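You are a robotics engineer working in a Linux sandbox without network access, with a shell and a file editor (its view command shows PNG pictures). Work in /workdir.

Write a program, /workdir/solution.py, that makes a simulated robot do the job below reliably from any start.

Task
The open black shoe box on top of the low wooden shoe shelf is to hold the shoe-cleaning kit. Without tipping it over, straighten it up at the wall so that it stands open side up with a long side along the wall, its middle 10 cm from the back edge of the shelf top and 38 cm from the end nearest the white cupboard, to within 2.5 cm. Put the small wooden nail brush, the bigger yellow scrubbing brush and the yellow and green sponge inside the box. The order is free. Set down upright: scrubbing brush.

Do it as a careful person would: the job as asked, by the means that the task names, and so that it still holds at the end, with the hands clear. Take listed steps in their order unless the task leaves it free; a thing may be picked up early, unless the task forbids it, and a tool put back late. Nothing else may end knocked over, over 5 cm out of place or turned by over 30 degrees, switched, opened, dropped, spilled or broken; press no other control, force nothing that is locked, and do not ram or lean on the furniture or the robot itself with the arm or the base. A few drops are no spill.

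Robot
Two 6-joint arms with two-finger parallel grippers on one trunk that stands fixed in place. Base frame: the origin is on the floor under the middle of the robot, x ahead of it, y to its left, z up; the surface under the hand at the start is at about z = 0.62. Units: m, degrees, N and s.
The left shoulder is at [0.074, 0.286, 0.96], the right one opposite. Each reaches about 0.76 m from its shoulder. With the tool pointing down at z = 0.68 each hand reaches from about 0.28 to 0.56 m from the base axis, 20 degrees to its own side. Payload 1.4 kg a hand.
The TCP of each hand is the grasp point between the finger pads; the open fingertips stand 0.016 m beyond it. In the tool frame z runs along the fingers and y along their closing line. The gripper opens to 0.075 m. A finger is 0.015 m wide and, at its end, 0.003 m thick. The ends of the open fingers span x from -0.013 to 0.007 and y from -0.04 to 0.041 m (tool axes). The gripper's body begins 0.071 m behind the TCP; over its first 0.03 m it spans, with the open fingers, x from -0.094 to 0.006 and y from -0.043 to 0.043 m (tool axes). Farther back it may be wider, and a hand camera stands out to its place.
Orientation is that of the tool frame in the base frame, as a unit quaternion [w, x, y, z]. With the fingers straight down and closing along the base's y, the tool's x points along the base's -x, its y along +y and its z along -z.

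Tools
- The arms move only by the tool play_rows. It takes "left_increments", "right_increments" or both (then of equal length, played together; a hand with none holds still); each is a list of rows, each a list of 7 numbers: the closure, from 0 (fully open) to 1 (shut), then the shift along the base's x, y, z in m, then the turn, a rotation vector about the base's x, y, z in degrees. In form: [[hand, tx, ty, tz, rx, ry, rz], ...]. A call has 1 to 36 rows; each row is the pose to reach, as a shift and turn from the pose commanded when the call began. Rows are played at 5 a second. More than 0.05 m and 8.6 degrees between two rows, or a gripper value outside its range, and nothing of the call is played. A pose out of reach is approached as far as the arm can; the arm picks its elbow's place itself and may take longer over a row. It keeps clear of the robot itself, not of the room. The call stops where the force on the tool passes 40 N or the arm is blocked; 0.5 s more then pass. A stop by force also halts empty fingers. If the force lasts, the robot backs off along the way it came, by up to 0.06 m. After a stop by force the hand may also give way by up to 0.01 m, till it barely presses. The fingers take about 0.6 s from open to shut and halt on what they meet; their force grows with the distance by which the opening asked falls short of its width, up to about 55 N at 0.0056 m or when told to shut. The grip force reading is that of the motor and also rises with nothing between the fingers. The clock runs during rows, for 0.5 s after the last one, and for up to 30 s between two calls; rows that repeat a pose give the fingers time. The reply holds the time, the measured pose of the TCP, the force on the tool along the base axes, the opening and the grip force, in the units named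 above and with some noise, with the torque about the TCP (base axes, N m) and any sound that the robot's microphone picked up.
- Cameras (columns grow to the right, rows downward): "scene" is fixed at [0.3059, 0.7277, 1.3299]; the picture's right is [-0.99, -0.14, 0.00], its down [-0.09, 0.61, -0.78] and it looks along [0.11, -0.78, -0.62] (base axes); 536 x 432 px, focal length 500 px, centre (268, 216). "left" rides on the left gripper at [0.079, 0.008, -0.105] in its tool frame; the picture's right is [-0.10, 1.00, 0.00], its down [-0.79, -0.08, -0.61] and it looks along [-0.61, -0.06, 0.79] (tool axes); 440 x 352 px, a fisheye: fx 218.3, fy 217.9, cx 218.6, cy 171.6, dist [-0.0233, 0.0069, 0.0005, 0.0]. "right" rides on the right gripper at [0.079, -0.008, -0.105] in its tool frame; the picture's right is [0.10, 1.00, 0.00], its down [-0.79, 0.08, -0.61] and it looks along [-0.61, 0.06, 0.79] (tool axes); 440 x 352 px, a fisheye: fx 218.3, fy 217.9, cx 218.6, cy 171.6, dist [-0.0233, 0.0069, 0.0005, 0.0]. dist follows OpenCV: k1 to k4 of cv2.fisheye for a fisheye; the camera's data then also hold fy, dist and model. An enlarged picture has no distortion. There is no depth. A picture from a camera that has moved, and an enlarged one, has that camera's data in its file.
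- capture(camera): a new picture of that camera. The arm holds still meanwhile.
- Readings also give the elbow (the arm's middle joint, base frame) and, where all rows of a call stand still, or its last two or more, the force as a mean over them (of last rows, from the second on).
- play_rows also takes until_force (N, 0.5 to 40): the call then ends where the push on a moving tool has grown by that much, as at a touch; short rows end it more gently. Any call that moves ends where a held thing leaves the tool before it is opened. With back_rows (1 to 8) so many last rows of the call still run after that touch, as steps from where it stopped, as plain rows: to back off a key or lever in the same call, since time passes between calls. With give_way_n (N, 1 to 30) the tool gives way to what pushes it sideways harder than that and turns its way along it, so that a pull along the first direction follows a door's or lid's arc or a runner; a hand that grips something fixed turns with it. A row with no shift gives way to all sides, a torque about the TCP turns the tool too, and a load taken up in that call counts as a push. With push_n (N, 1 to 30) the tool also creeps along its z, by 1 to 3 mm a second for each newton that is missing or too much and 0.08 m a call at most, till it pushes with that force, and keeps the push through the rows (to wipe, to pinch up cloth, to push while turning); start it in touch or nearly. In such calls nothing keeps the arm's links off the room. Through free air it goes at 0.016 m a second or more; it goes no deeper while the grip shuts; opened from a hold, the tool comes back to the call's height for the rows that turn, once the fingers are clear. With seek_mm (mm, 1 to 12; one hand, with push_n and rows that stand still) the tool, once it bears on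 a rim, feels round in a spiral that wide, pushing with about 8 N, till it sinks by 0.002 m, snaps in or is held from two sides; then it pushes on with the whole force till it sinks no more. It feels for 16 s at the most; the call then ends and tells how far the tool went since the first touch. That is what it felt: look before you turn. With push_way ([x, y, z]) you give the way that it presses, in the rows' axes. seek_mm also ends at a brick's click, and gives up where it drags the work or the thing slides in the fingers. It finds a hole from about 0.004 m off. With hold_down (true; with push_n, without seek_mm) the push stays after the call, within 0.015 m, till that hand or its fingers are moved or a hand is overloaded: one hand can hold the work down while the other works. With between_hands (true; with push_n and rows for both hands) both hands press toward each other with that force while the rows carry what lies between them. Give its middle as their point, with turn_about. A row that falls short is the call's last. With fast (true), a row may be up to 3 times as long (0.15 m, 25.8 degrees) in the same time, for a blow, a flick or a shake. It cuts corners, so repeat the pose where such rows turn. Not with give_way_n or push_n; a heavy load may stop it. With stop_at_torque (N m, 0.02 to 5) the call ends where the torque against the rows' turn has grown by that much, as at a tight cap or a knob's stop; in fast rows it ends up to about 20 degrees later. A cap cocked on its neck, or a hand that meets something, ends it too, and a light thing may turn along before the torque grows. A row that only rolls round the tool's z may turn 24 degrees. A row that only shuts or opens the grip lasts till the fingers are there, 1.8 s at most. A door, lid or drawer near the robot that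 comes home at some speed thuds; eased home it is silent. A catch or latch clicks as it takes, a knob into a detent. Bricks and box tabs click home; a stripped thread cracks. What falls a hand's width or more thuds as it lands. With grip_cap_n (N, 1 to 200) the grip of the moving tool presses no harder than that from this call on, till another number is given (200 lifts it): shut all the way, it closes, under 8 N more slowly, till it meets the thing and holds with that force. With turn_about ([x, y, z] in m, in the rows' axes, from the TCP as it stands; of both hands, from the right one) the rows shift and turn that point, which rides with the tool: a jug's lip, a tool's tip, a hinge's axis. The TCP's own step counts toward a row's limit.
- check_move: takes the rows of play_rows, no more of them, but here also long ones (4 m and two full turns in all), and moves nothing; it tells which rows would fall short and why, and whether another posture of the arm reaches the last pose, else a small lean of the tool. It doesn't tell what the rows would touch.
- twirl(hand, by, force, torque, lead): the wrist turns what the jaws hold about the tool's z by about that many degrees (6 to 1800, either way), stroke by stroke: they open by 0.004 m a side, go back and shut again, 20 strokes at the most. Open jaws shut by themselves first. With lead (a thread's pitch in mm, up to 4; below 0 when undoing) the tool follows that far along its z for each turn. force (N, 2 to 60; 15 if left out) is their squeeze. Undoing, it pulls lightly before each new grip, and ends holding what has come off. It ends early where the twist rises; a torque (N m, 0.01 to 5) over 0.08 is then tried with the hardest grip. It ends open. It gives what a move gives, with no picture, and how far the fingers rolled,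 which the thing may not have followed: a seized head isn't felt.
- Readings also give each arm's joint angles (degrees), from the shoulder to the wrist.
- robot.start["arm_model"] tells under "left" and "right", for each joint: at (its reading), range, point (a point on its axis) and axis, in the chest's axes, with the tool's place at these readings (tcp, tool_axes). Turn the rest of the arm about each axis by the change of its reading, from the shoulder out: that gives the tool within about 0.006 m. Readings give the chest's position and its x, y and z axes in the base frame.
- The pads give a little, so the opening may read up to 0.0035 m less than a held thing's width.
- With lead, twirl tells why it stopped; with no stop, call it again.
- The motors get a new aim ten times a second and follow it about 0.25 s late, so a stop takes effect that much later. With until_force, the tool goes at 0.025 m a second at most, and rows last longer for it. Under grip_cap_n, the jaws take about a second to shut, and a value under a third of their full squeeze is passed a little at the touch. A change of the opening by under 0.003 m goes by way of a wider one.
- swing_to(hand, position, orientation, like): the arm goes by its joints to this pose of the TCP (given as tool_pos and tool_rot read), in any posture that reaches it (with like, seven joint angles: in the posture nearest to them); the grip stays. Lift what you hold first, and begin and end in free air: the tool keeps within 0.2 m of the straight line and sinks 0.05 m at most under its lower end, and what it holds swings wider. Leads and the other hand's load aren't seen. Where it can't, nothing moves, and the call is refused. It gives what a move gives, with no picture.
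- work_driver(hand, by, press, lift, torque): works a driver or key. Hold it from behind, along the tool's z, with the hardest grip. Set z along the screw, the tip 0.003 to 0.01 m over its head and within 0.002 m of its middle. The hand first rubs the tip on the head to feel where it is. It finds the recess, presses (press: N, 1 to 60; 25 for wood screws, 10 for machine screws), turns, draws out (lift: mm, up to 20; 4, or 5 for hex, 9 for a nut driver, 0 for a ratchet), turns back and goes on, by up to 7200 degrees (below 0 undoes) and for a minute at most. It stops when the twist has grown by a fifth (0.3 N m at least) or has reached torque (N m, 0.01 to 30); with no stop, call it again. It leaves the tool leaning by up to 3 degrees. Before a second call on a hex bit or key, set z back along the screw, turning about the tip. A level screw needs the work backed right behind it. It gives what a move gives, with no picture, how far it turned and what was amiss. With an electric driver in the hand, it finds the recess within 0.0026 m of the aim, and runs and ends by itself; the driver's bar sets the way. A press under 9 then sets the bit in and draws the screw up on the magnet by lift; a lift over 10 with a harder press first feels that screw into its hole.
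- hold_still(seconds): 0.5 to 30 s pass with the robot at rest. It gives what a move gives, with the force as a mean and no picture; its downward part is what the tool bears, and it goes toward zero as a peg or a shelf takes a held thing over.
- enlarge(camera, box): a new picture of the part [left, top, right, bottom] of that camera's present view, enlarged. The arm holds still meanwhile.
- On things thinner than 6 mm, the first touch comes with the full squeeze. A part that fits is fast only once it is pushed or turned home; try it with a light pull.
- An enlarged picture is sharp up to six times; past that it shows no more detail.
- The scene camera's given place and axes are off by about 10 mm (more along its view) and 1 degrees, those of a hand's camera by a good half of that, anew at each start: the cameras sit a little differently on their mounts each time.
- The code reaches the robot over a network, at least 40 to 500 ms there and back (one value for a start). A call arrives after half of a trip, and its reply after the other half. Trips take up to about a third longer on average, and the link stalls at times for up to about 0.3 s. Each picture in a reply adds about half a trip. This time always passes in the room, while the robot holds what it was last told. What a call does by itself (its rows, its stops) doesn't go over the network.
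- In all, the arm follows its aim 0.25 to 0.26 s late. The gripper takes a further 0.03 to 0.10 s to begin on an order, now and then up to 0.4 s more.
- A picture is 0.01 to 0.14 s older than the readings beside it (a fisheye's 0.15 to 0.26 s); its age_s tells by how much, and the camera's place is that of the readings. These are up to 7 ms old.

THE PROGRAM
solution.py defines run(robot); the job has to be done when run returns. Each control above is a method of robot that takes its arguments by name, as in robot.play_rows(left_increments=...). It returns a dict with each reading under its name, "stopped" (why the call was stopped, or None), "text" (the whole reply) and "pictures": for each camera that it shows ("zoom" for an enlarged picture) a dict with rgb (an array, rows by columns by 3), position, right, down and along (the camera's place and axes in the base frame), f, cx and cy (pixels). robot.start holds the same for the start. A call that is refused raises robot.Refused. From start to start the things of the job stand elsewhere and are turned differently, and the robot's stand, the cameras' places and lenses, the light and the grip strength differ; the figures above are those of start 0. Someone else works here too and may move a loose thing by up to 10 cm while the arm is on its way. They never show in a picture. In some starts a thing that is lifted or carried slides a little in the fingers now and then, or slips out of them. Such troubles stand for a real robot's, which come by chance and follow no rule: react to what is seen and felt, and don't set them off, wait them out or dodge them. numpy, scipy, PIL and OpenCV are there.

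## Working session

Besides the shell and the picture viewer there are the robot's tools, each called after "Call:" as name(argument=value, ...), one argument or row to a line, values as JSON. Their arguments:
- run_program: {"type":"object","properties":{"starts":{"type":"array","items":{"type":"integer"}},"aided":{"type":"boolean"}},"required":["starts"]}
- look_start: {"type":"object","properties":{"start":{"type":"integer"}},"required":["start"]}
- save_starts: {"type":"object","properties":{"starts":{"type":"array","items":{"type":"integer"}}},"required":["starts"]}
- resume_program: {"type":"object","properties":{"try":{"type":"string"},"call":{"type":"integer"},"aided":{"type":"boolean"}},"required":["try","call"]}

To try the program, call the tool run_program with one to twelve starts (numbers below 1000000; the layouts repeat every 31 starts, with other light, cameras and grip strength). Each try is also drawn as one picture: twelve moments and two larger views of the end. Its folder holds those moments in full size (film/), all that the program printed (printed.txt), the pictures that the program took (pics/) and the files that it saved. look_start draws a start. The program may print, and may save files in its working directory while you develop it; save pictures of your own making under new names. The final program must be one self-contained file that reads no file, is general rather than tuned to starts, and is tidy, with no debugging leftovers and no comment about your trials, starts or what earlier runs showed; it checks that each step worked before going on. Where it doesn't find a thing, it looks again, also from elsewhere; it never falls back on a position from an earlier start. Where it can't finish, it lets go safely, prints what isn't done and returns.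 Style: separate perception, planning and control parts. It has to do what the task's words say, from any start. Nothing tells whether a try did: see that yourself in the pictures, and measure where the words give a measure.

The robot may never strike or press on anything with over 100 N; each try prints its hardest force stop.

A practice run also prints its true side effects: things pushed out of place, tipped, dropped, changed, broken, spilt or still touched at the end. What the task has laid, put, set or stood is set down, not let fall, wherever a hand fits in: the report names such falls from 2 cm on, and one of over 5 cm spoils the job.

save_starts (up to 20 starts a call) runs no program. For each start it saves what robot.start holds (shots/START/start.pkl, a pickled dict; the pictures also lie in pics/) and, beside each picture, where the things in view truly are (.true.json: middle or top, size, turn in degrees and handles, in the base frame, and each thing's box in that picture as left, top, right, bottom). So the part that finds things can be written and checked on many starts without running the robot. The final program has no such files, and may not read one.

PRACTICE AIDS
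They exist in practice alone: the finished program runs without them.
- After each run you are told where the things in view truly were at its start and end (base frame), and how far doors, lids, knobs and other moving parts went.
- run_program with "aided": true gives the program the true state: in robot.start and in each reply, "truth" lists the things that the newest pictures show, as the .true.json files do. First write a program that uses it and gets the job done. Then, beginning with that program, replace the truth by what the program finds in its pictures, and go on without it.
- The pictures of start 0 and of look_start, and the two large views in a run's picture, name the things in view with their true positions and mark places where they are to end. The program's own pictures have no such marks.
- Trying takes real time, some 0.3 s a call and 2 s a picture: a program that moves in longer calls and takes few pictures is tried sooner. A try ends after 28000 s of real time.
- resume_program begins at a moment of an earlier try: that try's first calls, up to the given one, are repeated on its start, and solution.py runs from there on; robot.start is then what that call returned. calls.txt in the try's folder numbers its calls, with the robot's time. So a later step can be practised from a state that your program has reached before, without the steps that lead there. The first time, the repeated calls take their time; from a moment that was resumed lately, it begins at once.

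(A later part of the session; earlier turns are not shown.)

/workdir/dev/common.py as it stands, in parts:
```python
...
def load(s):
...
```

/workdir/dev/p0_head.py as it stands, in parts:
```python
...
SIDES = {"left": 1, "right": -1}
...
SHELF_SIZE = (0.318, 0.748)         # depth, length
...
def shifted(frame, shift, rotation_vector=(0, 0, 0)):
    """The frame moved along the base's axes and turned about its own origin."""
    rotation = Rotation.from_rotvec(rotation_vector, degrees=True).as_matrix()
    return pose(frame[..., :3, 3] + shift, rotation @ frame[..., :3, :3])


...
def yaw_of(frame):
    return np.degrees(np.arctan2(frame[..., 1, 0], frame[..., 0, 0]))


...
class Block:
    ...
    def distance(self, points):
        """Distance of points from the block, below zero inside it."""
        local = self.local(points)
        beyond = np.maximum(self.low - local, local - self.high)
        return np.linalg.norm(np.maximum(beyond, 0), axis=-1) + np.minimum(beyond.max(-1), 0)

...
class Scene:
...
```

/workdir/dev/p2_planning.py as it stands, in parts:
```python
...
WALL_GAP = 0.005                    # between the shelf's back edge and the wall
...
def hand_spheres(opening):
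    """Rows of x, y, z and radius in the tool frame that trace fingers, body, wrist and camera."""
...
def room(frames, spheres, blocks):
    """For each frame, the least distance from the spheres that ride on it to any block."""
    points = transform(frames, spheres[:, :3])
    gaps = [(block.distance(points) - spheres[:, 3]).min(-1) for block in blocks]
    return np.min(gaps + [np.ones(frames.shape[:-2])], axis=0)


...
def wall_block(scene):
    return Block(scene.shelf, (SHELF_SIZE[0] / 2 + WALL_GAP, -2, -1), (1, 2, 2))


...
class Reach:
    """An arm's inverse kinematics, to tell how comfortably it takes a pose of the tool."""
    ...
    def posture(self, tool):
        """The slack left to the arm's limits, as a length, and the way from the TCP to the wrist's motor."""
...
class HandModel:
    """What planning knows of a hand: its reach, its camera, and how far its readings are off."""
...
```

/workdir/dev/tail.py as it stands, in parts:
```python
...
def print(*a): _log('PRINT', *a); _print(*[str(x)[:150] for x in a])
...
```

```bash
cd /workdir/runs/023_start108; python - <<'E'
import pickle,numpy as np
np.set_printoptions(precision=3,suppress=True,linewidth=200)
d=pickle.load(open('views.pkl','rb'))
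ms=d['moves']
for i,m in enumerate(ms):
    if m['stopped']:
        for k in (i-1,i,i+1):
            print(k, ms[k]['where'], ms[k]['q'], ms[k]['T'][:3,3], ms[k]['F'])
        print(m['rows'])
print([ (j['range']) for j in d['start']['arm_model']['right']['joints']] if 'joints' in d['start']['arm_model']['right'] else d['start']['arm_model']['right'].keys())
E
sed -n 36,66p log.txt | cut -c1-200; grep -n "^24\|#24" calls.txt | cut -c1-600
```

```text
14 pack>take [-4.5, 37.1, 0.0, 104.6, 38.4, 78.2, 45.6] [ 0.411 -0.263  0.785] [-0.6, -0.4, -3.0]
15 pack>travel [13.7, 51.7, 0.0, 71.3, 66.4, 82.5, -12.9] [ 0.43  -0.197  0.811] [-7.2, -1.7, 0.7]
16 let_go [13.7, 51.6, 0.0, 71.3, 66.4, 82.5, -12.9] [ 0.43  -0.198  0.811] [-1.3, 0.0, -0.1]
[[  1.      0.      0.002   0.     -0.003   0.006   2.259]
 [  1.      0.001   0.006   0.001  -0.008   0.017   6.778]
 [  1.      0.002   0.012   0.003  -0.015   0.033  13.556]
 [  1.      0.003   0.017   0.004  -0.014   0.046  20.335]
 [  1.      0.005   0.023   0.005  -0.011   0.059  27.113]
 [  1.      0.006   0.029   0.007   0.001   0.069  33.891]
 [  1.      0.007   0.035   0.008   0.015   0.078  40.669]
 [  1.      0.008   0.04    0.009   0.036   0.087  47.448]
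 [  1.      0.009   0.046   0.011   0.062   0.095  54.226]
 [  1.      0.01    0.052   0.012   0.094   0.102  61.004]
 [  1.      0.012   0.058   0.013   0.132   0.11   67.782]
 [  1.      0.013   0.064   0.015   0.176   0.118  74.56 ]
 [  1.      0.014   0.069   0.016   0.227   0.127  81.338]
 [  1.      0.015   0.075   0.017   0.284   0.136  88.116]
 [  1.      0.016   0.081   0.019   0.348   0.148  94.894]
 [  1.      0.017   0.087   0.02    0.418   0.161 101.672]
 [  1.      0.019   0.093   0.021   0.497   0.177 108.45 ]
 [  1.      0.02    0.098   0.023   0.582   0.195 115.228]
 [  1.      0.021   0.104   0.024   0.677   0.217 122.005]
 [  1.      0.022   0.11    0.025   0.777   0.242 128.783]
 [  1.      0.023   0.116   0.026   0.889   0.273 135.56 ]
 [  1.      0.024   0.121   0.028   1.006   0.307 142.338]
 [  1.      0.026   0.127   0.029   1.136   0.35  149.115]
 [  1.      0.026   0.127   0.029   1.136   0.35  149.115]]
dict_keys(['at', 'range', 'point', 'axis', 'slides', 'tcp', 'tool_axes'])
#40 66s let_go>release r n4 g0.00  p(379 -364 647) -51/-7/9 F(-2 1 3) w74.7/0  
#41 67s let_go>release r n4 g0.00  p(378 -363 654) -51/-8/9 F(2 -1 -4) w74.7/0  
  #42 look e(6 1 2|0.3 0.2 -0.8) agree 0.00 0.00 box (-1 1 -0d) | refit spo 1.00 (0 -1)
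#43 69s let_go>release r n4 g0.00  p(377 -363 658) -51/-8/9 F(2 -1 -3) w74.7/0  
#44 70s let_go>release r n4 g0.00  p(376 -364 665) -51/-8/9 F(4 -2 -3) w74.7/0  
#45 72s let_go>release r n4 g0.00  p(377 -364 676) -51/-8/9 F(2 -1 -3) w74.7/0  
#46 73s let_go>release r n6 g0.00  p(378 -364 713) -51/-8/9 F(3 -1 -2) w74.7/0  
  #47 look e(6 2 2|0.4 0.2 -0.5) agree 0.97 0.97 box (-1 1 -0d) | refit spo 1.00 (-0 -1)
#48 75s let_go>release r n6 g0.00  p(375 -365 674) -51/-7/10 F(-1 1 3) w74.7/0  
#49 77s let_go>release r n5 g0.00  p(376 -363 656) -51/-7/9 F(-2 2 3) w74.7/0  
#50 78s let_go>release r n4 g0.00  p(375 -362 647) -51/-7/9 F(-2 1 2) w74.7/0  
#51 80s let_go>release r n4 g0.00  p(377 -362 654) -51/-7/9 F(1 -1 -3) w74.7/0  
  #52 look e(6 0 2|0.2 0.1 -0.8) agree 0.00 0.00 box (-1 1 -0d) | refit spo 1.00 (0 -1)
#53 81s let_go>release r n4 g0.00  p(376 -362 658) -51/-7/9 F(2 -0 -3) w74.7/0  
#54 82s let_go>release r n4 g0.00  p(376 -362 665) -51/-7/9 F(1 -1 -3) w74.7/0  
#55 84s let_go>release r n4 g0.00  p(377 -363 676) -51/-8/10 F(3 -0 -3) w74.7/0  
#56 86s let_go>release r n6 g0.00  p(377 -364 714) -51/-7/9 F(2 -0 -2) w74.7/0  
  #57 look e(6 2 2|0.5 0.1 -0.7) agree 0.97 0.97 box (-1 1 -0d) | refit spo 1.00 (-0 -1)
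#58 88s let_go>release r n7 g0.00  p(376 -363 674) -51/-7/10 F(-2 1 2) w74.7/0  
#59 89s let_go>release r n5 g0.00  p(377 -363 656) -51/-7/10 F(-4 2 4) w74.7/0  
#60 91s let_go>release r n4 g0.00  p(376 -363 647) -51/-7/9 F(-3 1 2) w74.7/0  
#61 92s let_go>release r n4 g0.00  p(376 -362 654) -51/-8/9 F(2 -1 -2) w74.7/0  
  #62 look e(6 1 2|0.3 0.1 -0.9) agree 0.00 0.00 box (-1 1 -0d) | refit spo 1.00 (0 -1)
#63 94s let_go>release r n4 g0.00  p(376 -362 659) -51/-8/9 F(2 -2 -3) w74.7/0  
#64 95s let_go>release r n4 g0.00  p(376 -363 665) -51/-8/9 F(3 -1 -2) w74.7/0  
#65 96s let_go>release r n4 g0.00  p(375 -362 676) -51/-8/9 F(2 -2 -4) w74.7/0  
#66 98s let_go>release r n6 g0.00  p(378 -364 715) -51/-7/9 F(2 -2 -2) w74.7/0  
  #67 look e(6 1 2|0.4 0.1 -0.6) agree 0.97 0.97 box (-1 1 -0d) | refit spo 1.00 (-0 -1)
#68 100s let_go>release r n7 g0.00  p(374 -362 794) -51/-8/9 F(-1 1 -2) w74.7/0  
#69 101s let_go>release r n3 g0.00  p(374 -362 794) -51/-8/9 F(1 -0 -2) w74.7/0  
#70 104s survey>withdraw>travel r n11 g0.00  p(310 -364 959) 0/8/0 F(2 -1 -1) w74.7/0  
24:24 40.9 s play_rows
```

```bash
cd /workdir/dev; cat p2_planning.py
```

```text
# ======================================================================================
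# Planning
# ======================================================================================

FINGERS_DOWN = np.diag([-1.0, 1.0, -1.0])
ROBOT_TABLE = Block(pose(), (-0.3, -0.5, 0), (0.175, 0.5, 0.9))     # with the space under it
WALL_GAP = 0.005                    # between the shelf's back edge and the wall
OVER_RIM = 0.04                     # room under what passes over the box
TRAVEL_Z = RIM_Z + OVER_RIM + 0.02  # of an empty hand
WALL_GRIP_DEPTH = 0.02              # of the TCP under the box's rim
WALL_GRIP_OPENING = 0.036
LEAST_ROOM = 0.003
BERTHS = {SPONGE.name: (0, -0.088), NAIL_BRUSH.name: (-0.028, 0.024), SCRUBBER.name: (0.035, 0.056)}


def tool_rotation(yaw, tilt=0, roll=0):
    """Fingers down, tilted about their closing line away from the camera, rolled and turned."""
    return turn("z", yaw) @ turn("x", roll) @ turn("y", np.negative(tilt)) @ FINGERS_DOWN


def raised(tool, z):
    """The tool's pose lifted to at least this height."""
    lifted = np.array(tool)
    lifted[..., 2, 3] = np.maximum(lifted[..., 2, 3], z)
    return lifted


def hand_spheres(opening):
    """Rows of x, y, z and radius in the tool frame that trace fingers, body, wrist and camera."""
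    def line(start, end, count):
        return np.linspace(start, end, count)

    half = opening / 2
    finger = np.vstack([
        line((0.007, half + 0.003, 0.016, 0), (0.007, half + 0.023, -0.06, 0), 7),
        line((-0.013, half + 0.003, 0.016, 0), (-0.094, half + 0.018, -0.066, 0), 10),
        line((0.007, half + 0.023, -0.072, 0), (-0.094, half + 0.023, -0.072, 0), 8)])
    flank = line((-0.009, 0.028, -0.086, 0.016), (-0.079, 0.028, -0.086, 0.016), 3)
    one_side = np.vstack([finger, flank])
    return np.vstack([one_side, one_side * (1, -1, 1, 1),
                      line((-0.009, 0, -0.086, 0.016), (-0.079, 0, -0.086, 0.016), 2),
                      line((-0.044, 0, -0.12, 0.035), (-0.044, 0, -0.24, 0.045), 4),
                      line((-0.005, 0, -0.112, 0.009), (0.065, 0, -0.11, 0.009), 6),
                      [(0.079, 0, -0.108, 0.019)]])


def shape_spheres(shape):
    """Points on the edges of a shape's cuboids, as spheres without a radius."""
    shares = np.stack(grid(np.linspace(0, 1, 5), (0, 0.5, 1), (0, 1)), -1)
    points = np.vstack([low + shares * np.subtract(high, low) for low, high in shape.parts])
    return np.c_[points, np.zeros(len(points))]


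def room(frames, spheres, blocks):
    """For each frame, the least distance from the spheres that ride on it to any block."""
    points = transform(frames, spheres[:, :3])
    gaps = [(block.distance(points) - spheres[:, 3]).min(-1) for block in blocks]
    return np.min(gaps + [np.ones(frames.shape[:-2])], axis=0)


def room_to_edge(scene, frames, spheres):
    """For each frame, how far the points that ride on it stay within the shelf's edges."""
    return -Block.centred(scene.shelf, SHELF_SIZE, -1, 1).distance(transform(frames, spheres[:, :3])).max(-1)


def room_cost(gap):
    return np.where(gap < LEAST_ROOM, np.inf, (np.maximum(0.022 - gap, 0) / 0.012) ** 3)


def wall_block(scene):
    return Block(scene.shelf, (SHELF_SIZE[0] / 2 + WALL_GAP, -2, -1), (1, 2, 2))


def box_walls(box):
    (x, y), z, card = np.array(BOX_SIZE) / 2, RIM_Z - SHELF_Z, BOX_CARD / 2
    return ([Block(box, (side * x - card, -y, 0), (side * x + card, y, z)) for side in (-1, 1)]
            + [Block(box, (-x, side * y - card, 0), (x, side * y + card, z)) for side in (-1, 1)])


def thing_blocks(scene, without=None):
    return [block for name, thing in scene.things.items() if name != without for block in thing.blocks()]


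def obstacles(scene, without=None):
    return [wall_block(scene), ROBOT_TABLE] + box_walls(scene.box) + thing_blocks(scene, without)


class Reach:
    """An arm's inverse kinematics, to tell how comfortably it takes a pose of the tool."""

    def __init__(self, model, chest):
        points = np.array(model["point"]) + chest
        self.base = points[0, :2]
        self.shoulder = np.array([np.linalg.norm(points[1, :2] - self.base), points[1, 2]])
        upper, fore = points[3] - points[1], points[4] - points[3]
        self.upper, self.fore = np.linalg.norm(upper), np.linalg.norm(fore)
        self.crank = model["at"][3] - np.degrees(np.arccos(unit(upper) @ unit(fore)))
        axis = np.array(model["axis"][5])
        wrist = points[5] + axis * (axis @ (points[6] - points[5]))
        self.last = np.linalg.norm(wrist - points[4])
        self.wrist = np.array(model["tool_axes"]) @ (wrist - chest - model["tcp"])
        self.limits = np.array(model["range"])

    def posture(self, tool):
        """The slack left to the arm's limits, as a length, and the way from the TCP to the wrist's motor."""
        wrist = transform(tool, [self.wrist])[..., 0, :]
        distance = np.linalg.norm(wrist[..., :2] - self.base, axis=-1)
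        outward = unit((wrist - np.r_[self.base, 0]) * (1, 1, 0))
        fingers = tool[..., :3, 2]
        pitch = np.arctan2((fingers * outward).sum(-1), fingers[..., 2]) % (2 * np.pi)
        out = distance - self.shoulder[0] - self.last * np.sin(pitch)
        up = wrist[..., 2] - self.shoulder[1] - self.last * np.cos(pitch)
        span = np.hypot(out, up)
        bend = np.arccos(np.clip((span ** 2 - self.upper ** 2 - self.fore ** 2)
                                 / (2 * self.upper * self.fore), -1, 1))
        lean = np.arctan2(out, up) - np.arctan2(self.fore * np.sin(bend),
                                                self.upper + self.fore * np.cos(bend))
        wrist_pitch = np.degrees(pitch - lean - bend) - self.crank
        axis = np.sin(pitch)[..., None] * (0, 0, 1) - np.cos(pitch)[..., None] * outward
        wrist_roll = np.degrees(np.arccos(np.clip(-(axis * tool[..., :3, 0]).sum(-1), -1, 1)))
        wrist_yaw = np.degrees(np.arccos(np.clip(np.abs(np.cross(outward, fingers)[..., 2]), 0, 1)))
        degrees_left = np.min([self.limits[3, 1] - np.degrees(bend) - self.crank,
                               self.limits[4, 1] - np.abs(wrist_pitch),
                               wrist_yaw - self.limits[5, 0],
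                               self.limits[6, 1] - wrist_roll], axis=0)
        slack = np.minimum(self.upper + self.fore - span - 0.008, 0.002 * (degrees_left - 4))
        return slack, wrist + 0.045 * axis - tool[..., :3, 3]


class HandModel:
    """What planning knows of a hand: its reach, its camera, and how far its readings are off."""

    MOTOR_RADIUS = 0.045

    def __init__(self, side, reach):
        self.side, self.reach = side, reach
        self.error, self.camera = np.zeros(6), None
        self.failures = []          # poses of the tool that have not worked out

    def as_read(self, tool):
        return shifted(tool, -self.error[:3], -self.error[3:])

    def strain(self, tool, scene):
        """A cost that grows toward the end of the arm's reach and with its wrist near the wall."""
        slack, motor = self.reach.posture(self.as_read(tool))
        motor = tool[..., :3, 3] + motor @ Rotation.from_rotvec(self.error[3:], degrees=True).as_matrix().T
        return (np.where(slack < 0, np.inf, (np.maximum(0.03 - slack, 0) / 0.022) ** 2)
                + room_cost(wall_block(scene).distance(motor) - self.MOTOR_RADIUS))

    def wariness(self, tools):
        """A cost for poses like those that have not worked out."""
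        return sum(4 * ramp(np.linalg.norm((tools - failed) * (1, 1, 1, 8), axis=(-2, -1)), 0.7, 0)
                   for failed in self.failures)

    def visit_cost(self, tools, travel_z, opening, scene, blocks):
        """The cost of lowering the hand to each of the poses from the travelling height."""
        cost = np.maximum(self.strain(tools, scene), self.strain(raised(tools, travel_z), scene))
        able = np.isfinite(cost)
        cost[able] += room_cost(room(tools[able], hand_spheres(opening), blocks))
        return cost + self.wariness(tools)


# ---------------------------------------------------------------- putting a thing into the box

@dataclass
class Transfer:
    """How to move a thing: the tool's poses in the thing's frame, and where the thing is to go."""
    hand: HandModel
    name: str
    take: np.ndarray
    put: np.ndarray
    place: np.ndarray
    cost: float


def grip_opening(shape):
    return min(FULL_OPENING, shape.width + 0.024)


def release_opening(shape):
    return min(FULL_OPENING, shape.width + 0.014)


def carry_height(shape):
    return RIM_Z + OVER_RIM + shape.grip[2]


def holds_of(shape):
    """Poses of the tool in a thing's frame that grip it across, and how awkward each is."""
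    yaw, tilt, roll = grid((0, 180), (-16, -8, 0, 8, 16, 24, 32, 40), (-18, -9, 0, 9, 18))
    holds = pose(shape.grip, tool_rotation(yaw, tilt, roll))
    lowest = transform(holds, hand_spheres(grip_opening(shape))[:, :3])[..., 2].min(-1)
    holds[:, 2, 3] += np.maximum(0.004 - lowest, 0)
    return holds, 0.3 * ((tilt - 6) / 25) ** 2 + (roll / 14) ** 2


def berths(scene, name):
    """A thing's own place in the box, either way round."""
    return scene.box @ standing(*BERTHS[name], np.array([90, -90]), BOX_CARD)


def floor_places(scene, shape):
    """Poses of a shape all over the box's floor."""
    x, y, yaw = grid(np.arange(-0.07, 0.071, 0.007), np.arange(-0.12, 0.121, 0.008), np.arange(0, 360, 15))
    places = scene.box @ standing(x, y, yaw, BOX_CARD)
    return places[scene.in_box(transform(places, shape_spheres(shape)[:, :3])).all(1)]


def crowding(scene, shape, places, later):
    """A cost for lack of room at each place, and for taking room from the things that come later."""
    spheres = shape_spheres(shape)
    reserved = [block for name in later for block in Thing(KIT[name], berths(scene, name)[0]).blocks()]
    return (room_cost(room(places, spheres, box_walls(scene.box) + thing_blocks(scene, shape.name)))
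            + 5 * ramp(room(places, spheres, reserved), 0.018, -0.005) ** 2)


def best_places(hand, shape, scene, holds, places, cost):
    """For each hold the best of the places, and its cost with that of taking the hand there."""
    order = np.argsort(cost)[:np.isfinite(cost).sum()]
    blocks = obstacles(scene, shape.name)
    chosen, costs = np.zeros_like(holds), np.full(len(holds), np.inf)
    for k, hold in enumerate(holds):
        for part in np.array_split(order, 1 + len(order) // 150):
            if len(part) == 0 or cost[part[0]] > min(costs[k], costs.min() + 2):
                break
            total = cost[part] + hand.visit_cost(places[part] @ hold, carry_height(shape),
                                                 release_opening(shape), scene, blocks)
            if total.min() < costs[k]:
                chosen[k], costs[k] = places[part[total.argmin()]], total.min()
    return chosen, costs


def plan_transfer(hands, scene, name, places, cost):
    """The best way to put a thing at one of the places; its cost is infinite if there is none.

    A flat thing may be put down with the hand leaning a little differently than it took it.
    """
    thing = scene.things[name]
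    shape = thing.shape
    holds, awkward = holds_of(shape)
    cosines = (np.einsum("aij,bij->ab", holds[:, :3, :3], holds[:, :3, :3]) - 1) / 2
    slant = np.degrees(np.arccos(np.clip(cosines, -1, 1)))
    slant_cost = np.where(slant > (1 if shape is SCRUBBER else 19), np.inf, (slant / 12) ** 2)
    best = Transfer(None, name, None, None, None, np.inf)
    for hand in hands:
        taking = awkward + hand.visit_cost(thing.frame @ holds, carry_height(shape),
                                           grip_opening(shape), scene, obstacles(scene, name))
        pairs = taking[:, None] + slant_cost
        puts = np.flatnonzero(pairs.min(0) < min(best.cost, taking.min() + 4))
        chosen, putting = best_places(hand, shape, scene, holds[puts], places, cost)
        for put, place, total in zip(puts, chosen, putting + pairs.min(0)[puts]):
            if total < best.cost:
                best = Transfer(hand, name, holds[pairs[:, put].argmin()], holds[put], place, total)
    return best


def plan_packing(hands, scene, name, later):
    shape = scene.things[name].shape
    places = floor_places(scene, shape)
    return plan_transfer(hands, scene, name, places, crowding(scene, shape, places, later))


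def plan_place(hand, scene, shape, hold, later):
    """The best place in the box for a thing that is already held, or None."""
    places = floor_places(scene, shape)
    (place,), (cost,) = best_places(hand, shape, scene, hold[None], places, crowding(scene, shape, places, later))
    return place if np.isfinite(cost) else None


def packing_cost(hands, scene, names):
    """How hard it is to put the named things into their berths, with the box where it is."""
    scene, total = replace(scene, things=dict(scene.things)), 0
    for name in names:
        shape, places = scene.things[name].shape, berths(scene, name)
        total += min(plan_transfer(hands, scene, name, places, crowding(scene, shape, places, ())).cost, 10)
        scene.things[name] = Thing(shape, places[0])
    return total


# ---------------------------------------------------------------- standing the scrubbing brush up

def drawn_back(tool):
    return tool @ pose((0, 0, -0.07))


def plan_righting(hands, scene, thing):
    """The best way to take the lying brush and to stand it on a free part of the shelf.

    The hand holds it across stock and bristles and rolls it till it leans on the bristles'
    far edge so little that it settles upright as the fingers draw back.
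    """
    shape, side = thing.shape, np.sign(thing.shape.roll)
    yaw, tilt, lean = grid((0, 180), (-10, 5, 20, 35), (14, 22))
    takes = pose(shape.grip, tool_rotation(yaw, tilt))
    edge = np.array([0, -0.026 * side, 0])
    puts = (pose(edge, turn("x", lean * side))
            @ pose(SIDE_GRIP * (1, side, 1) - edge, turn("x", -90 * side) @ tool_rotation(yaw, tilt)))

    x, y, heading = grid(np.arange(-0.1, 0.11, 0.02), np.arange(-0.32, 0.33, 0.02), np.arange(0, 360, 15))
    places = scene.shelf @ standing(x, y, heading, 0)
    spheres, blocks = shape_spheres(SCRUBBER), obstacles(scene, shape.name)
    gaps = np.minimum(room(places, spheres, blocks + [box_block(scene.box)]), room_to_edge(scene, places, spheres))
    places, cramped = places[gaps > 0.015], room_cost(gaps[gaps > 0.015] / 2)

    best = Transfer(None, shape.name, None, None, None, np.inf)
    for hand in hands:
        taking = hand.visit_cost(thing.frame @ takes, carry_height(shape), grip_opening(shape), scene, blocks)
        for k in np.flatnonzero(np.isfinite(taking)):
            tools = places @ puts[k]
            cost = taking[k] + cramped + lean[k] / 10 + hand.visit_cost(
                np.stack([tools, drawn_back(tools)]), carry_height(shape), release_opening(shape), scene, blocks).max(0)
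            if cost.min(initial=np.inf) < best.cost:
                best = Transfer(hand, shape.name, takes[k], puts[k], places[cost.argmin()], cost.min())
    return best


# ---------------------------------------------------------------- sliding the box

@dataclass
class Slide:
    """How to slide the box: the tool's pose in the box's frame, and the box's way."""
    hand: HandModel
    hold: np.ndarray
    path: np.ndarray
    cost: float


def box_path(scene, target):
    """Poses of the box on its way to the target; it turns early, before it nears the wall."""
    share = np.linspace(0, 1, 11)
    change = difference(scene.box, target)
    return standing(scene.box[0, 3] + share ** 1.5 * change[0], scene.box[1, 3] + share * change[1],
                    yaw_of(scene.box) + np.minimum(share / 0.7, 1) * change[5])


def with_box_at(scene, box):
    """The scene after the box has been slid to this pose with all that is in it."""
    motion = box @ np.linalg.inv(scene.box)
    return replace(scene, box=box, things={
        name: replace(thing, frame=motion @ thing.frame) if scene.in_box(thing.position) else thing
        for name, thing in scene.things.items()})


def plan_slide(hands, scene, target):
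    """The best grip on the box's front wall or an end wall to slide it to the target."""
    half_x, half_y = np.array(BOX_SIZE) / 2
    spots = ([(-half_x, y, yaw) for y in (-0.08, -0.04, 0, 0.04, 0.08) for yaw in (-90, 90)]
             + [(x, side * half_y, 0) for x in (-0.05, 0) for side in (-1, 1)])
    spot, tilt = grid(np.arange(len(spots)), (-10, 0, 10, 20, 30, 40))
    x, y, yaw = np.array(spots)[spot].T
    holds = pose(np.c_[x, y, np.full(len(x), RIM_Z - SHELF_Z - WALL_GRIP_DEPTH)], tool_rotation(yaw, tilt))
    awkward = 0.5 * ((tilt - 15) / 20) ** 2 + 40 * (np.hypot(x, y) - half_x)
    path = box_path(scene, target)
    spheres = hand_spheres(WALL_GRIP_OPENING)
    for box in path[[0, -1]]:
        blocks = [wall_block(scene), ROBOT_TABLE] + thing_blocks(with_box_at(scene, box))
        awkward = awkward + room_cost(room(box @ holds, spheres, blocks))
    tools = path[:, None] @ holds
    tools = np.concatenate([tools, raised(tools[[0, -1]], TRAVEL_Z)])
    costs = np.array([awkward + hand.strain(tools, scene).max(0) + hand.wariness(tools[0]) for hand in hands])
    hand, hold = np.unravel_index(costs.argmin(), costs.shape)
    return Slide(hands[hand], holds[hold], path, costs.min())


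def can_slide(scene, target, wanted):
    """Whether the box keeps the wanted room to the things outside it, or what it has, on its way."""
    loose = [thing for thing in scene.things.values() if not scene.in_box(thing.position)]
    gaps = [min([room(thing.frame, shape_spheres(thing.shape), [box_block(box)]) for thing in loose] + [1])
            for box in box_path(scene, target)]
    return min(gaps) > min(wanted, gaps[0] - 0.003)


def loading_poses(scene):
    """Straight poses, away from the wall, to which the box can slide."""
    here = shelf_block(scene.shelf).local(scene.box[:3, 3])
    x, y = grid((-0.05, 0.0), np.clip(here[1] + np.array([-0.08, -0.04, 0, 0.04, 0.08]), -0.19, 0.19))
    return [target for target in scene.shelf @ standing(x, y, 0, 0) if can_slide(scene, target, 0.015)]


def plan_loading_pose(hands, scene, names):
    """A pose at which the box is much easier to fill than where it stands, or None."""
    best, least = None, packing_cost(hands, scene, names) - 2
    for target in loading_poses(scene):
        cost = (packing_cost(hands, with_box_at(scene, target), names) + plan_slide(hands, scene, target).cost
                + 3 * np.linalg.norm(target[:3, 3] - scene.box[:3, 3]))
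        if cost < least:
            best, least = target, cost
    return best


# ---------------------------------------------------------------- ways through the air

def blend(start, end, shares):
    """Poses between two of the tool; its heading never passes through the backward direction."""
    headings = [np.degrees(np.arctan2(-tool[0, 1], tool[1, 1])) for tool in (start, end)]
    first, last = (Rotation.from_matrix(turn("z", -heading) @ tool[:3, :3])
                   for heading, tool in zip(headings, (start, end)))
    shares = np.asarray(shares, float)
    leans = Rotation.from_rotvec(shares[:, None] * (last * first.inv()).as_rotvec()) * first
    return pose(start[:3, 3] + shares[:, None] * (end[:3, 3] - start[:3, 3]),
                turn("z", np.interp(shares, (0, 1), headings)) @ leans.as_matrix())


def plan_route(hand, scene, start, end, opening, travel_z):
    """Waypoints to the end: straight where that is free, else up, over and down.

    The way over bends back toward the shoulder where the wall or the arm's reach asks for it.
    """
    shares = np.linspace(0, 1, 13)
    spheres, blocks = hand_spheres(opening), obstacles(scene)
    straight = blend(start, end, shares)
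    gaps = room(straight, spheres, blocks)
    if (gaps.min() >= max(0.008, min(0.03, gaps[0] - 0.002, gaps[-1] - 0.002))
            and np.isfinite(hand.strain(straight[1:-1], scene)).all()):
        return list(straight[1:])
    over = blend(raised(start, travel_z), raised(end, travel_z), shares)
    back = unit(np.r_[hand.reach.base - over[6, :2, 3], 0]) * np.sin(np.pi * shares)[:, None]
    ways = [shifted(over, bend * back) for bend in (0, 0.02, 0.04, 0.07, 0.1, -0.03, -0.06)]
    costs = [np.minimum(hand.strain(way, scene) + room_cost(room(way, spheres, blocks)), 100).sum()
             for way in ways]
    return list(ways[np.argmin(costs)]) + [end]


def plan_lift(hand, scene, start, load):
    """Waypoints that lift a held thing, slanting away from the shelf's edges as far as there is room."""
    clear = shifted(start, (0, 0, 0.015))
    x, y = grid(np.arange(-0.08, 0.081, 0.02), np.arange(-0.1, 0.101, 0.02))
    ends = raised(shifted(clear, np.c_[x, y, np.zeros(len(x))]), carry_height(load.shape))
    ways = np.array([blend(clear, end, np.linspace(0, 1, 9)) for end in ends])
    spheres, blocks = shape_spheres(load.shape), obstacles(scene)
    gaps = np.minimum(room(ways, hand_spheres(load.shape.width), blocks), room(ways @ load.frame, spheres, blocks))
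    cost = (10 * ramp(room_to_edge(scene, ends @ load.frame, spheres), 0.09, 0) + 15 * np.hypot(x, y)
            + hand.strain(ways, scene).max(1))
    cost[gaps.min(1) < np.minimum(0.025, gaps[:, 0] - 0.002)] = np.inf
    return [clear, ends[np.argmin(np.minimum(cost, 1000 + np.hypot(x, y)))]]


def vantage(position, tilt, side, misses):
    """A pose to look from, given for the left hand; it lies elsewhere after each look that missed."""
    shifts = [(0, 0, 0), (-0.02, -0.06, 0.02), (0.015, 0.04, -0.03)]
    return pose(np.add(position, shifts[misses % len(shifts)]) * (1, SIDES[side], 1), tool_rotation(0, tilt))


def watch_pose(scene, side, misses):
    """Where a hand waits over its end of the shelf, with the whole top in its camera's view."""
    return scene.shelf @ vantage((-0.115, 0.31, 0.34), 8, side, misses)


def best_pose(hand, scene, tools, dislike):
    """Of several poses for the open hand, the one with the least dislike, strain and lack of room."""
    cost = dislike + hand.visit_cost(tools, 0, FULL_OPENING, scene, obstacles(scene))
    return tools[np.minimum(cost, 1000 - tools[:, 2, 3]).argmin()]


def hover_pose(hand, scene, grip):
    """A pose over a grip, drawn back toward the camera so that it sees what lies there."""
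    back, up = grid(np.arange(-0.02, 0.061, 0.01), np.arange(0.05, 0.171, 0.02))
    toward_camera = unit(grip[:3, 0] * (1, 1, 0))
    tools = shifted(grip, back[:, None] * toward_camera + up[:, None] * (0, 0, 1))
    wanted = up * (0.35 - grip[:3, 2] @ toward_camera)
    return best_pose(hand, scene, tools, 20 * np.abs(back - wanted) + 15 * up)


def approach_pose(hand, scene, over):
    """A pose near one over the box, drawn back so that the camera sees a wall from outside."""
    back, tilt = grid(np.arange(0, 0.181, 0.015), (0, -8, -16))
    toward_camera = unit(over[:3, 0] * (1, 1, 0))
    tools = shifted(over @ pose((0, 0, 0), turn("y", -tilt)), back[:, None] * toward_camera + (0, 0, 0.02))
    cameras = tools @ hand.camera.mount
    upper_sight = cameras[:, :3, 2] - 0.6 * cameras[:, :3, 1]
    at_rim = cameras[:, :3, 3] + upper_sight * ((RIM_Z - cameras[:, 2, 3]) / upper_sight[:, 2])[:, None]
    column = Block.centred(scene.box, BOX_SIZE, -1, 1)
    outside = np.minimum(column.distance(at_rim), column.distance(cameras[:, :3, 3]))
    return best_pose(hand, scene, tools, 40 * np.maximum(0.04 - outside, 0) + 10 * back - 0.02 * tilt)


def lookout_pose(hand, scene, point):
    """A pose from which the hand's camera looks steeply down at a point, well clear of the wall."""
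    x, y, tilt = grid(np.arange(-0.2, 0.11, 0.025), np.arange(-0.15, 0.16, 0.05), (-20, -10, 0, 10, 20))
    tools = pose(np.c_[point[0] + x, point[1] + y, np.full(len(x), RIM_Z + 0.09)], tool_rotation(0, tilt))
    cameras = tools @ hand.camera.mount
    sight = unit(point - cameras[:, :3, 3])
    off_axis = np.linalg.norm(sight - unit(cameras[:, :3, 2] - 0.3 * cameras[:, :3, 1]), axis=1)
    nearer = replace(scene, shelf=shifted(scene.shelf, (-0.02, 0, 0)))
    return best_pose(hand, nearer, tools, 10 * (sight[:, :2] ** 2).sum(1) + 10 * off_axis ** 2)
```

```bash
cd /workdir; grep -l "blocked" runs/*/log.txt; grep -h "blocked" runs/*/log.txt | grep -v PRINT | cut -c1-150; cd dev; grep -n -A22 "^def off_the_ground" p1_perception.py; grep -n -A32 "^def fit_thing" p1_perception.py; cat common.py | head -50
```

```text
runs/019_start44/log.txt
runs/023_start108/log.txt
#75 254s survey>search>travel l n6 g0.00  p(447 162 819) 1/0/1 F(-0 1 0) w75.0/0 stopped in row 4 (left hand): the arm was blocked; the commanded pose
#97 301s survey>search>travel l n6 g0.00  p(460 166 811) -0/4/0 F(0 -1 -2) w75.0/0 stopped in row 5 (left hand): the arm was blocked; the commanded po
#103 313s survey>search>travel l n6 g0.00  p(458 174 817) 0/4/0 F(-1 -1 0) w75.0/0 stopped in row 5 (left hand): the arm was blocked; the commanded po
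#24 41s pack>travel r n24 g1.00  p(430 -197 811) 25/-8/9 F(-7 -2 1) w54.8/4 stopped in row 14 (right hand): the arm was blocked; the commanded pose is
570:def off_the_ground(view, thing):
571-    """Whether a thing's colour spills over the outline that it has when it rests."""
572-    body = filled(view.clear.shape, [view.project(transform(thing.frame, part)) for part in thing.shape.outline])
573-    patch = view.likely[thing.shape.colour] & view.clear & grown(body, 40)
574-    return np.sum(patch & ~grown(body, 4)) > 0.03 * body.sum()
575-
576-
577-def first_guesses(view, scene, shape):
578-    """Frames near which a thing of this shape may lie."""
579-    visible, looks = view.clear & ~box_masks(view, scene)[0], [shape]
580-    if shape.colour == TWO_TONES:
581-        visible = ground_mask(view, scene)
582-        looks = [replace(shape, colour=colour, outline=[part]) for colour, part in zip(TWO_TONES, shape.outline)]
583-    for look in looks:
584-        for place in rough_places(view, scene, look, visible):
585-            yield standing(*place)
586-            if shape.roll % 180 or shape is SCRUBBER:
587-                yield standing(*place) @ standing(0, 2 * np.vstack(look.outline)[:, 1].mean(), 180, 0)
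588-
589-
590-def find_things(view, scene, shapes):
591-    """Things of these shapes, and others of their colours, as far as the picture shows them."""
592-    colours = {shape.colour for shape in shapes}
554:def fit_thing(view, scene, shape, frame):
555-    """Fit a thing that rests near a frame, on the shelf or in the box."""
556-    place, inside = np.r_[frame[:2, 3], yaw_of(frame)], scene.in_box(frame[:3, 3])
557-
558-    def frame_of(change):
559-        return standing(*(place + change), SHELF_Z + BOX_CARD * inside)
560-
561-    walls, opening = box_masks(view, scene)
562-    outline = transform(frame, np.vstack(shape.outline))
563-    behind = not inside and (box_block(scene.box).entry(view.eye, outline) < 1).any()
564-    visible = view.clear & ~walls & ~(opening & behind)
565-    if shape.colour == TWO_TONES:
566-        return fit_two_tones(view, shape, visible & ground_mask(view, scene) & (opening | ~inside), frame_of)
567-    return fit_outline(view, shape, visible, frame_of)
568-
569-
570-def off_the_ground(view, thing):
571-    """Whether a thing's colour spills over the outline that it has when it rests."""
572-    body = filled(view.clear.shape, [view.project(transform(thing.frame, part)) for part in thing.shape.outline])
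573-    patch = view.likely[thing.shape.colour] & view.clear & grown(body, 40)
574-    return np.sum(patch & ~grown(body, 4)) > 0.03 * body.sum()
575-
576-
577-def first_guesses(view, scene, shape):
578-    """Frames near which a thing of this shape may lie."""
579-    visible, looks = view.clear & ~box_masks(view, scene)[0], [shape]
580-    if shape.colour == TWO_TONES:
581-        visible = ground_mask(view, scene)
582-        looks = [replace(shape, colour=colour, outline=[part]) for colour, part in zip(TWO_TONES, shape.outline)]
583-    for look in looks:
584-        for place in rough_places(view, scene, look, visible):
585-            yield standing(*place)
586-            if shape.roll % 180 or shape is SCRUBBER:
import json,pickle,numpy as np,cv2
from scipy.spatial.transform import Rotation as Rot
def load(s):
    d=pickle.load(open(f'/workdir/shots/{s}/start.pkl','rb'))
    th={}
    for c in ['scene','left','right']:
        for t in json.load(open(f'/workdir/shots/{s}/pics/000_{c}.true.json'))['things']:
            if t['name']=='shoe box' and 'top' in t: continue
            th[t['name']]=t
    if s==14: th['shoe shelf top']={'top':[0.525,-0.05,0.62]}
    return d,th
def proj(p,X):
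    R=np.array([p['right'],p['down'],p['along']]); c=(np.asarray(X,float)-p['position'])@R.T
    if p.get('model')=='fisheye':
        r=np.hypot(c[...,0],c[...,1]); th=np.arctan2(r,c[...,2]); k=p['dist']
        td=th*(1+k[0]*th**2+k[1]*th**4+k[2]*th**6+k[3]*th**8); s=td/np.maximum(r,1e-9)
        return np.stack([p['f']*c[...,0]*s+p['cx'],p['fy']*c[...,1]*s+p['cy']],-1)
    return np.stack([p['f']*c[...,0]/c[...,2]+p['cx'],p['f']*c[...,1]/c[...,2]+p['cy']],-1)
def rect(c,size,yaw,z):
    a=np.radians(yaw);u=np.array([np.cos(a),np.sin(a)]);v=np.array([-u[1],u[0]])
    return np.array([[*(np.array(c[:2])+i*size[0]/2*u+j*size[1]/2*v),z] for i,j in [(1,1),(-1,1),(-1,-1),(1,-1)]])
def drawseg(im,p,A,B,S,col):
    P=proj(p,np.linspace(A,B,20)); cv2.polylines(im,[np.round(((P+0.5)*S-0.5)*16).astype(np.int32)],False,col,1,cv2.LINE_AA,4)
def drawrect(im,p,Q,S,col):
    for i in range(4): drawseg(im,p,Q[i],Q[(i+1)%4],S,col)
```

```bash
cd /workdir/dev; cat rec.py | head -50; ls ../runs/023_start108/film
```

```text
import sys,pickle,time,glob,os
os.chdir('/workdir/dev')
exec(''.join(open(f).read() for f in('p0_head.py','p1_perception.py','p2_planning.py','p3_control.py','dbgdraw.py')))
np.set_printoptions(precision=2,suppress=True,linewidth=200)
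def load_run(r):
    d=pickle.load(open(f'../runs/{r}/views.pkl','rb')); cams={}
    for h,c in d['cams'].items():
        if c: cams[h]=HandCamera.__new__(HandCamera); cams[h].__dict__.update(c)
    return {v['n']:v for v in d['views']},cams
def remake(v,cams,after=True):
    view=View(cams[v['side']],v['rgb'],v['reading'],v['error'] if after and 'error' in v else v['error0'],v['width'])
    sc=Scene(v['shelf'],v['box'] if after and 'box' in v else v['box0'],{n:Thing(SHAPES[i],f) for n,(i,f) in v['things'].items()}) if 'shelf' in v else None
    return view,sc
def sheet(ims,cols=3,name='m'):
    ims=ims+[ims[0]*0]*(-len(ims)%cols)
    cv2.imwrite(f'/workdir/view/{name}.png',np.vstack([np.hstack(ims[i:i+cols]) for i in range(0,len(ims),cols)])[...,::-1])
if __name__=='__main__':
    ims=[]; S=float(os.environ.get('S',1))
    for a in sys.argv[1:]:
        if '_' in a: V,cams=load_run(a); run_=a; continue
        v=V[int(a)]; view,sc=remake(v,cams)
        th=[Thing(SHAPES[i],f) for i,f in v['found']]
        ld=v.get('load1') or v['load']
        if ld: th.append(Thing(SHAPES[ld[0]],shifted(view.reading,view.error[:3],view.error[3:])@ld[1]))
        im=draw_view(view,sc,th,v['rgb'],S) if sc and not os.environ.get('RAW') else cv2.resize(v['rgb'][:250],None,fx=S,fy=S,interpolation=cv2.INTER_CUBIC)
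        im=np.ascontiguousarray(im); cv2.putText(im,f"{run_[9:]}#{a}",(2,12),0,0.4,(255,255,0)); ims.append(im)
    sheet(ims,min(3,len(ims)))
00_0s.png
01_23s.png
02_46s.png
03_63s.png
04_81s.png
05_100s.png
06_132s.png
07_155s.png
08_187s.png
09_221s.png
10_260s.png
11_304s.png
```

```bash
cd /workdir/dev; cat > t_block.py <<'E'
from rec import *
import glob
def fk(model,chest,q):
    P=np.array(model['point'],float).copy();A=np.array(model['axis'],float).copy();tcp=np.array(model['tcp'],float)
    for i in range(len(q)):
        if np.linalg.norm(A[i])<1e-6: continue
        R=Rotation.from_rotvec(np.radians(q[i]-model['at'][i])*A[i]).as_matrix()
        P[i+1:]=(P[i+1:]-P[i])@R.T+P[i];A[i+1:]=A[i+1:]@R.T;tcp=R@(tcp-P[i])+P[i]
    return P+chest,A,tcp+chest
np.set_printoptions(precision=3)
for r in ['019_start44','023_start108']:
    d=pickle.load(open(f'../runs/{r}/views.pkl','rb'))
    v=d['views'][-1]; sc=Scene(v['shelf'],v['box'],{})
    print(r,'wall',(sc.shelf@[SHELF_SIZE[0]/2+WALL_GAP,0,0,1])[0],yaw_of(sc.shelf))
    for m in d['moves']:
        if m['stopped']:
            mod=d['start']['arm_model'][m['side']];ch=np.array(d['start']['chest position'])
            R=Reach(mod,ch); s,mo=R.posture(m['T']); mo=mo+m['T'][:3,3]
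            print(m['q'],'slack',s,'motor',mo,'gap',wall_block(sc).distance(mo)-0.045,'hand',room(m['T'],hand_spheres(0.06),[wall_block(sc)]))
            print(fk(mod,ch,m['q'])[0][3:])
    print(mod['range'])
E
python t_block.py; S=1.5 python rec.py 023_start108 37 47
```

```text
019_start44 wall 0.5923633319080468 -0.07079550555627633
[18.0, 47.1, 0.0, 75.2, 57.7, 91.1, 19.2] slack 0.05265919666192636 motor [0.533 0.147 0.986] gap 0.014513209207685424 hand 0.05023788901360514
[[0.263 0.234 1.14 ]
 [0.49  0.16  1.059]
 [0.528 0.148 0.986]
 [0.491 0.161 0.95 ]]
[17.4, 46.0, 0.0, 78.5, 51.3, 91.5, 16.8] slack 0.06518003374123855 motor [0.534 0.152 0.983] gap 0.013984731037569254 hand 0.04404558217791818
[[0.26  0.237 1.143]
 [0.485 0.167 1.054]
 [0.528 0.153 0.983]
 [0.493 0.165 0.945]]
[16.4, 45.2, 0.0, 78.6, 52.7, 91.4, 16.4] slack 0.0625331556688512 motor [0.534 0.161 0.989] gap 0.013746648243419965 hand 0.045275977107969365
[[0.259 0.242 1.146]
 [0.486 0.175 1.06 ]
 [0.528 0.162 0.988]
 [0.493 0.174 0.95 ]]
[[-148.0, 173.0], [-88.0, 118.0], [0.0, 0.0], [2.0, 175.0], [-88.0, 88.0], [2.0, 178.0], [-118.0, 118.0]]
023_start108 wall 0.5927698672596791 -0.005119883849246393
[13.7, 51.7, 0.0, 71.3, 66.4, 82.5, -12.9] slack 0.03536560101462831 motor [ 0.543 -0.181  0.96 ] gap 0.004835261182934855 hand 0.03414107767260238
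[[ 0.281 -0.246  1.124]
 [ 0.512 -0.19   1.04 ]
 [ 0.538 -0.184  0.961]
 [ 0.494 -0.19   0.933]]
[[-148.0, 173.0], [-88.0, 118.0], [0.0, 0.0], [2.0, 175.0], [-88.0, 88.0], [2.0, 178.0], [-118.0, 118.0]]
```

View /workdir/view/m.png

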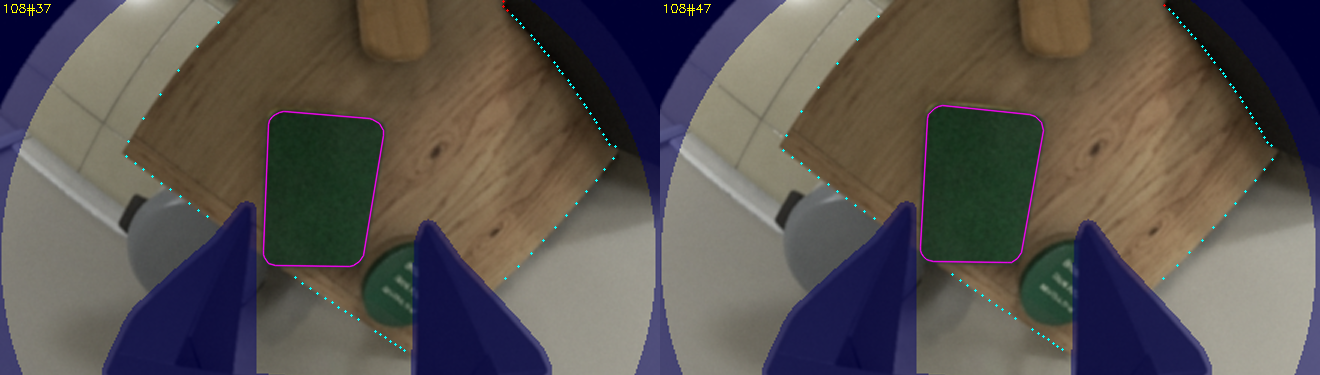

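View /workdir/runs/023_start108/film/02_46s.png

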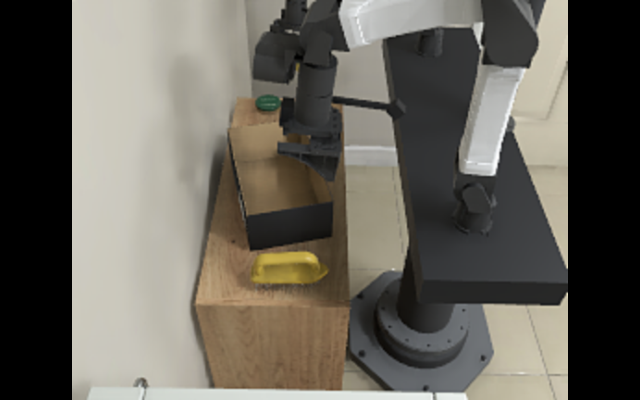

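```bash
cd /workdir/dev; cat > t_gap.py <<'E'
from rec import *
import glob,re
np.set_printoptions(precision=3)
for r in sorted(sum([glob.glob(f'../runs/{a}_*') for a in sys.argv[1:]],[])):
    d=pickle.load(open(f'{r}/views.pkl','rb'))
    v=d['views'][-1]; sc=Scene(v['shelf'],v['box'],{})
    ch=np.array(d['start']['chest position'])
    H={s:HandModel(s,Reach(d['start']['arm_model'][s],ch)) for s in SIDES}
    ns=[int(m.group(1)) for m in re.finditer(r'^#(\d+)',open(f'{r}/log.txt').read(),re.M)]
    last={}; out=[]
    for n,m in zip(ns,d['moves']):
        h=H[m['side']]
        vs=[v for v in d['views'] if v['side']==m['side'] and v['n']<n and 'error' in v]
        if vs: h.error=vs[-1]['error']
        if m['side'] in last:
            Ts=np.array([shifted(last[m['side']],row[1:4],row[4:]) for row in m['rows']]+[m['T']])
            s,mo=h.reach.posture(Ts)
            g0=wall_block(sc).distance(Ts[:,:3,3]+mo)-0.045
            g=wall_block(sc).distance(Ts[:,:3,3]+h.error[:3]+mo@Rotation.from_rotvec(h.error[3:],degrees=True).as_matrix().T)-0.045
            out.append((g[:-1].min(),g0[:-1].min(),g[-1],n,m['where'],m['F'][0],bool(m['stopped'])))
        last[m['side']]=m['T']
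    out.sort()
    if out[0][0]<0.014: print(r[8:],' | '.join('%.0f/%.0f/%.0f #%d %s F%.0f %s'%(1000*o[0],1000*o[1],1000*o[2],o[3],o[4].split('>')[-1],o[5],'BLOCK'*o[6]) for o in out[:3]))
E
python t_gap.py 016 019 020 021 022 023
```

```text
019_start44 1/14/-0 #109 travel F2  | 1/14/0 #81 travel F-2  | 1/13/2 #103 travel F-1 BLOCK
020_start73 11/16/112 #24 travel F5  | 38/47/41 #23 take F0  | 75/85/77 #66 take F0 
020_start77 4/9/43 #24 travel F3  | 18/20/20 #58 take F1  | 23/25/131 #59 travel F-2 
020_start79 11/10/27 #24 travel F-3  | 34/34/81 #25 travel F4  | 48/43/81 #59 travel F2 
021_start93 9/9/104 #206 travel F5  | 16/16/100 #383 travel F2  | 16/15/97 #442 travel F6 
022_start100 11/16/13 #23 take F-3  | 13/18/135 #24 travel F5  | 62/68/64 #146 travel F-6 
022_start98 12/19/20 #56 take F3  | 16/25/17 #60 take F-1  | 18/27/21 #61 take F-2 
023_start104 9/14/107 #24 travel F7  | 39/49/40 #23 take F3  | 86/88/88 #140 travel F-6 
023_start108 -1/5/-1 #25 let_go F-1  | 3/9/-1 #24 travel F-7 BLOCK | 9/15/101 #26 travel F-3 
023_start94 6/16/91 #24 travel F2  | 25/33/26 #23 take F-1  | 35/31/63 #87 travel F-8 
```

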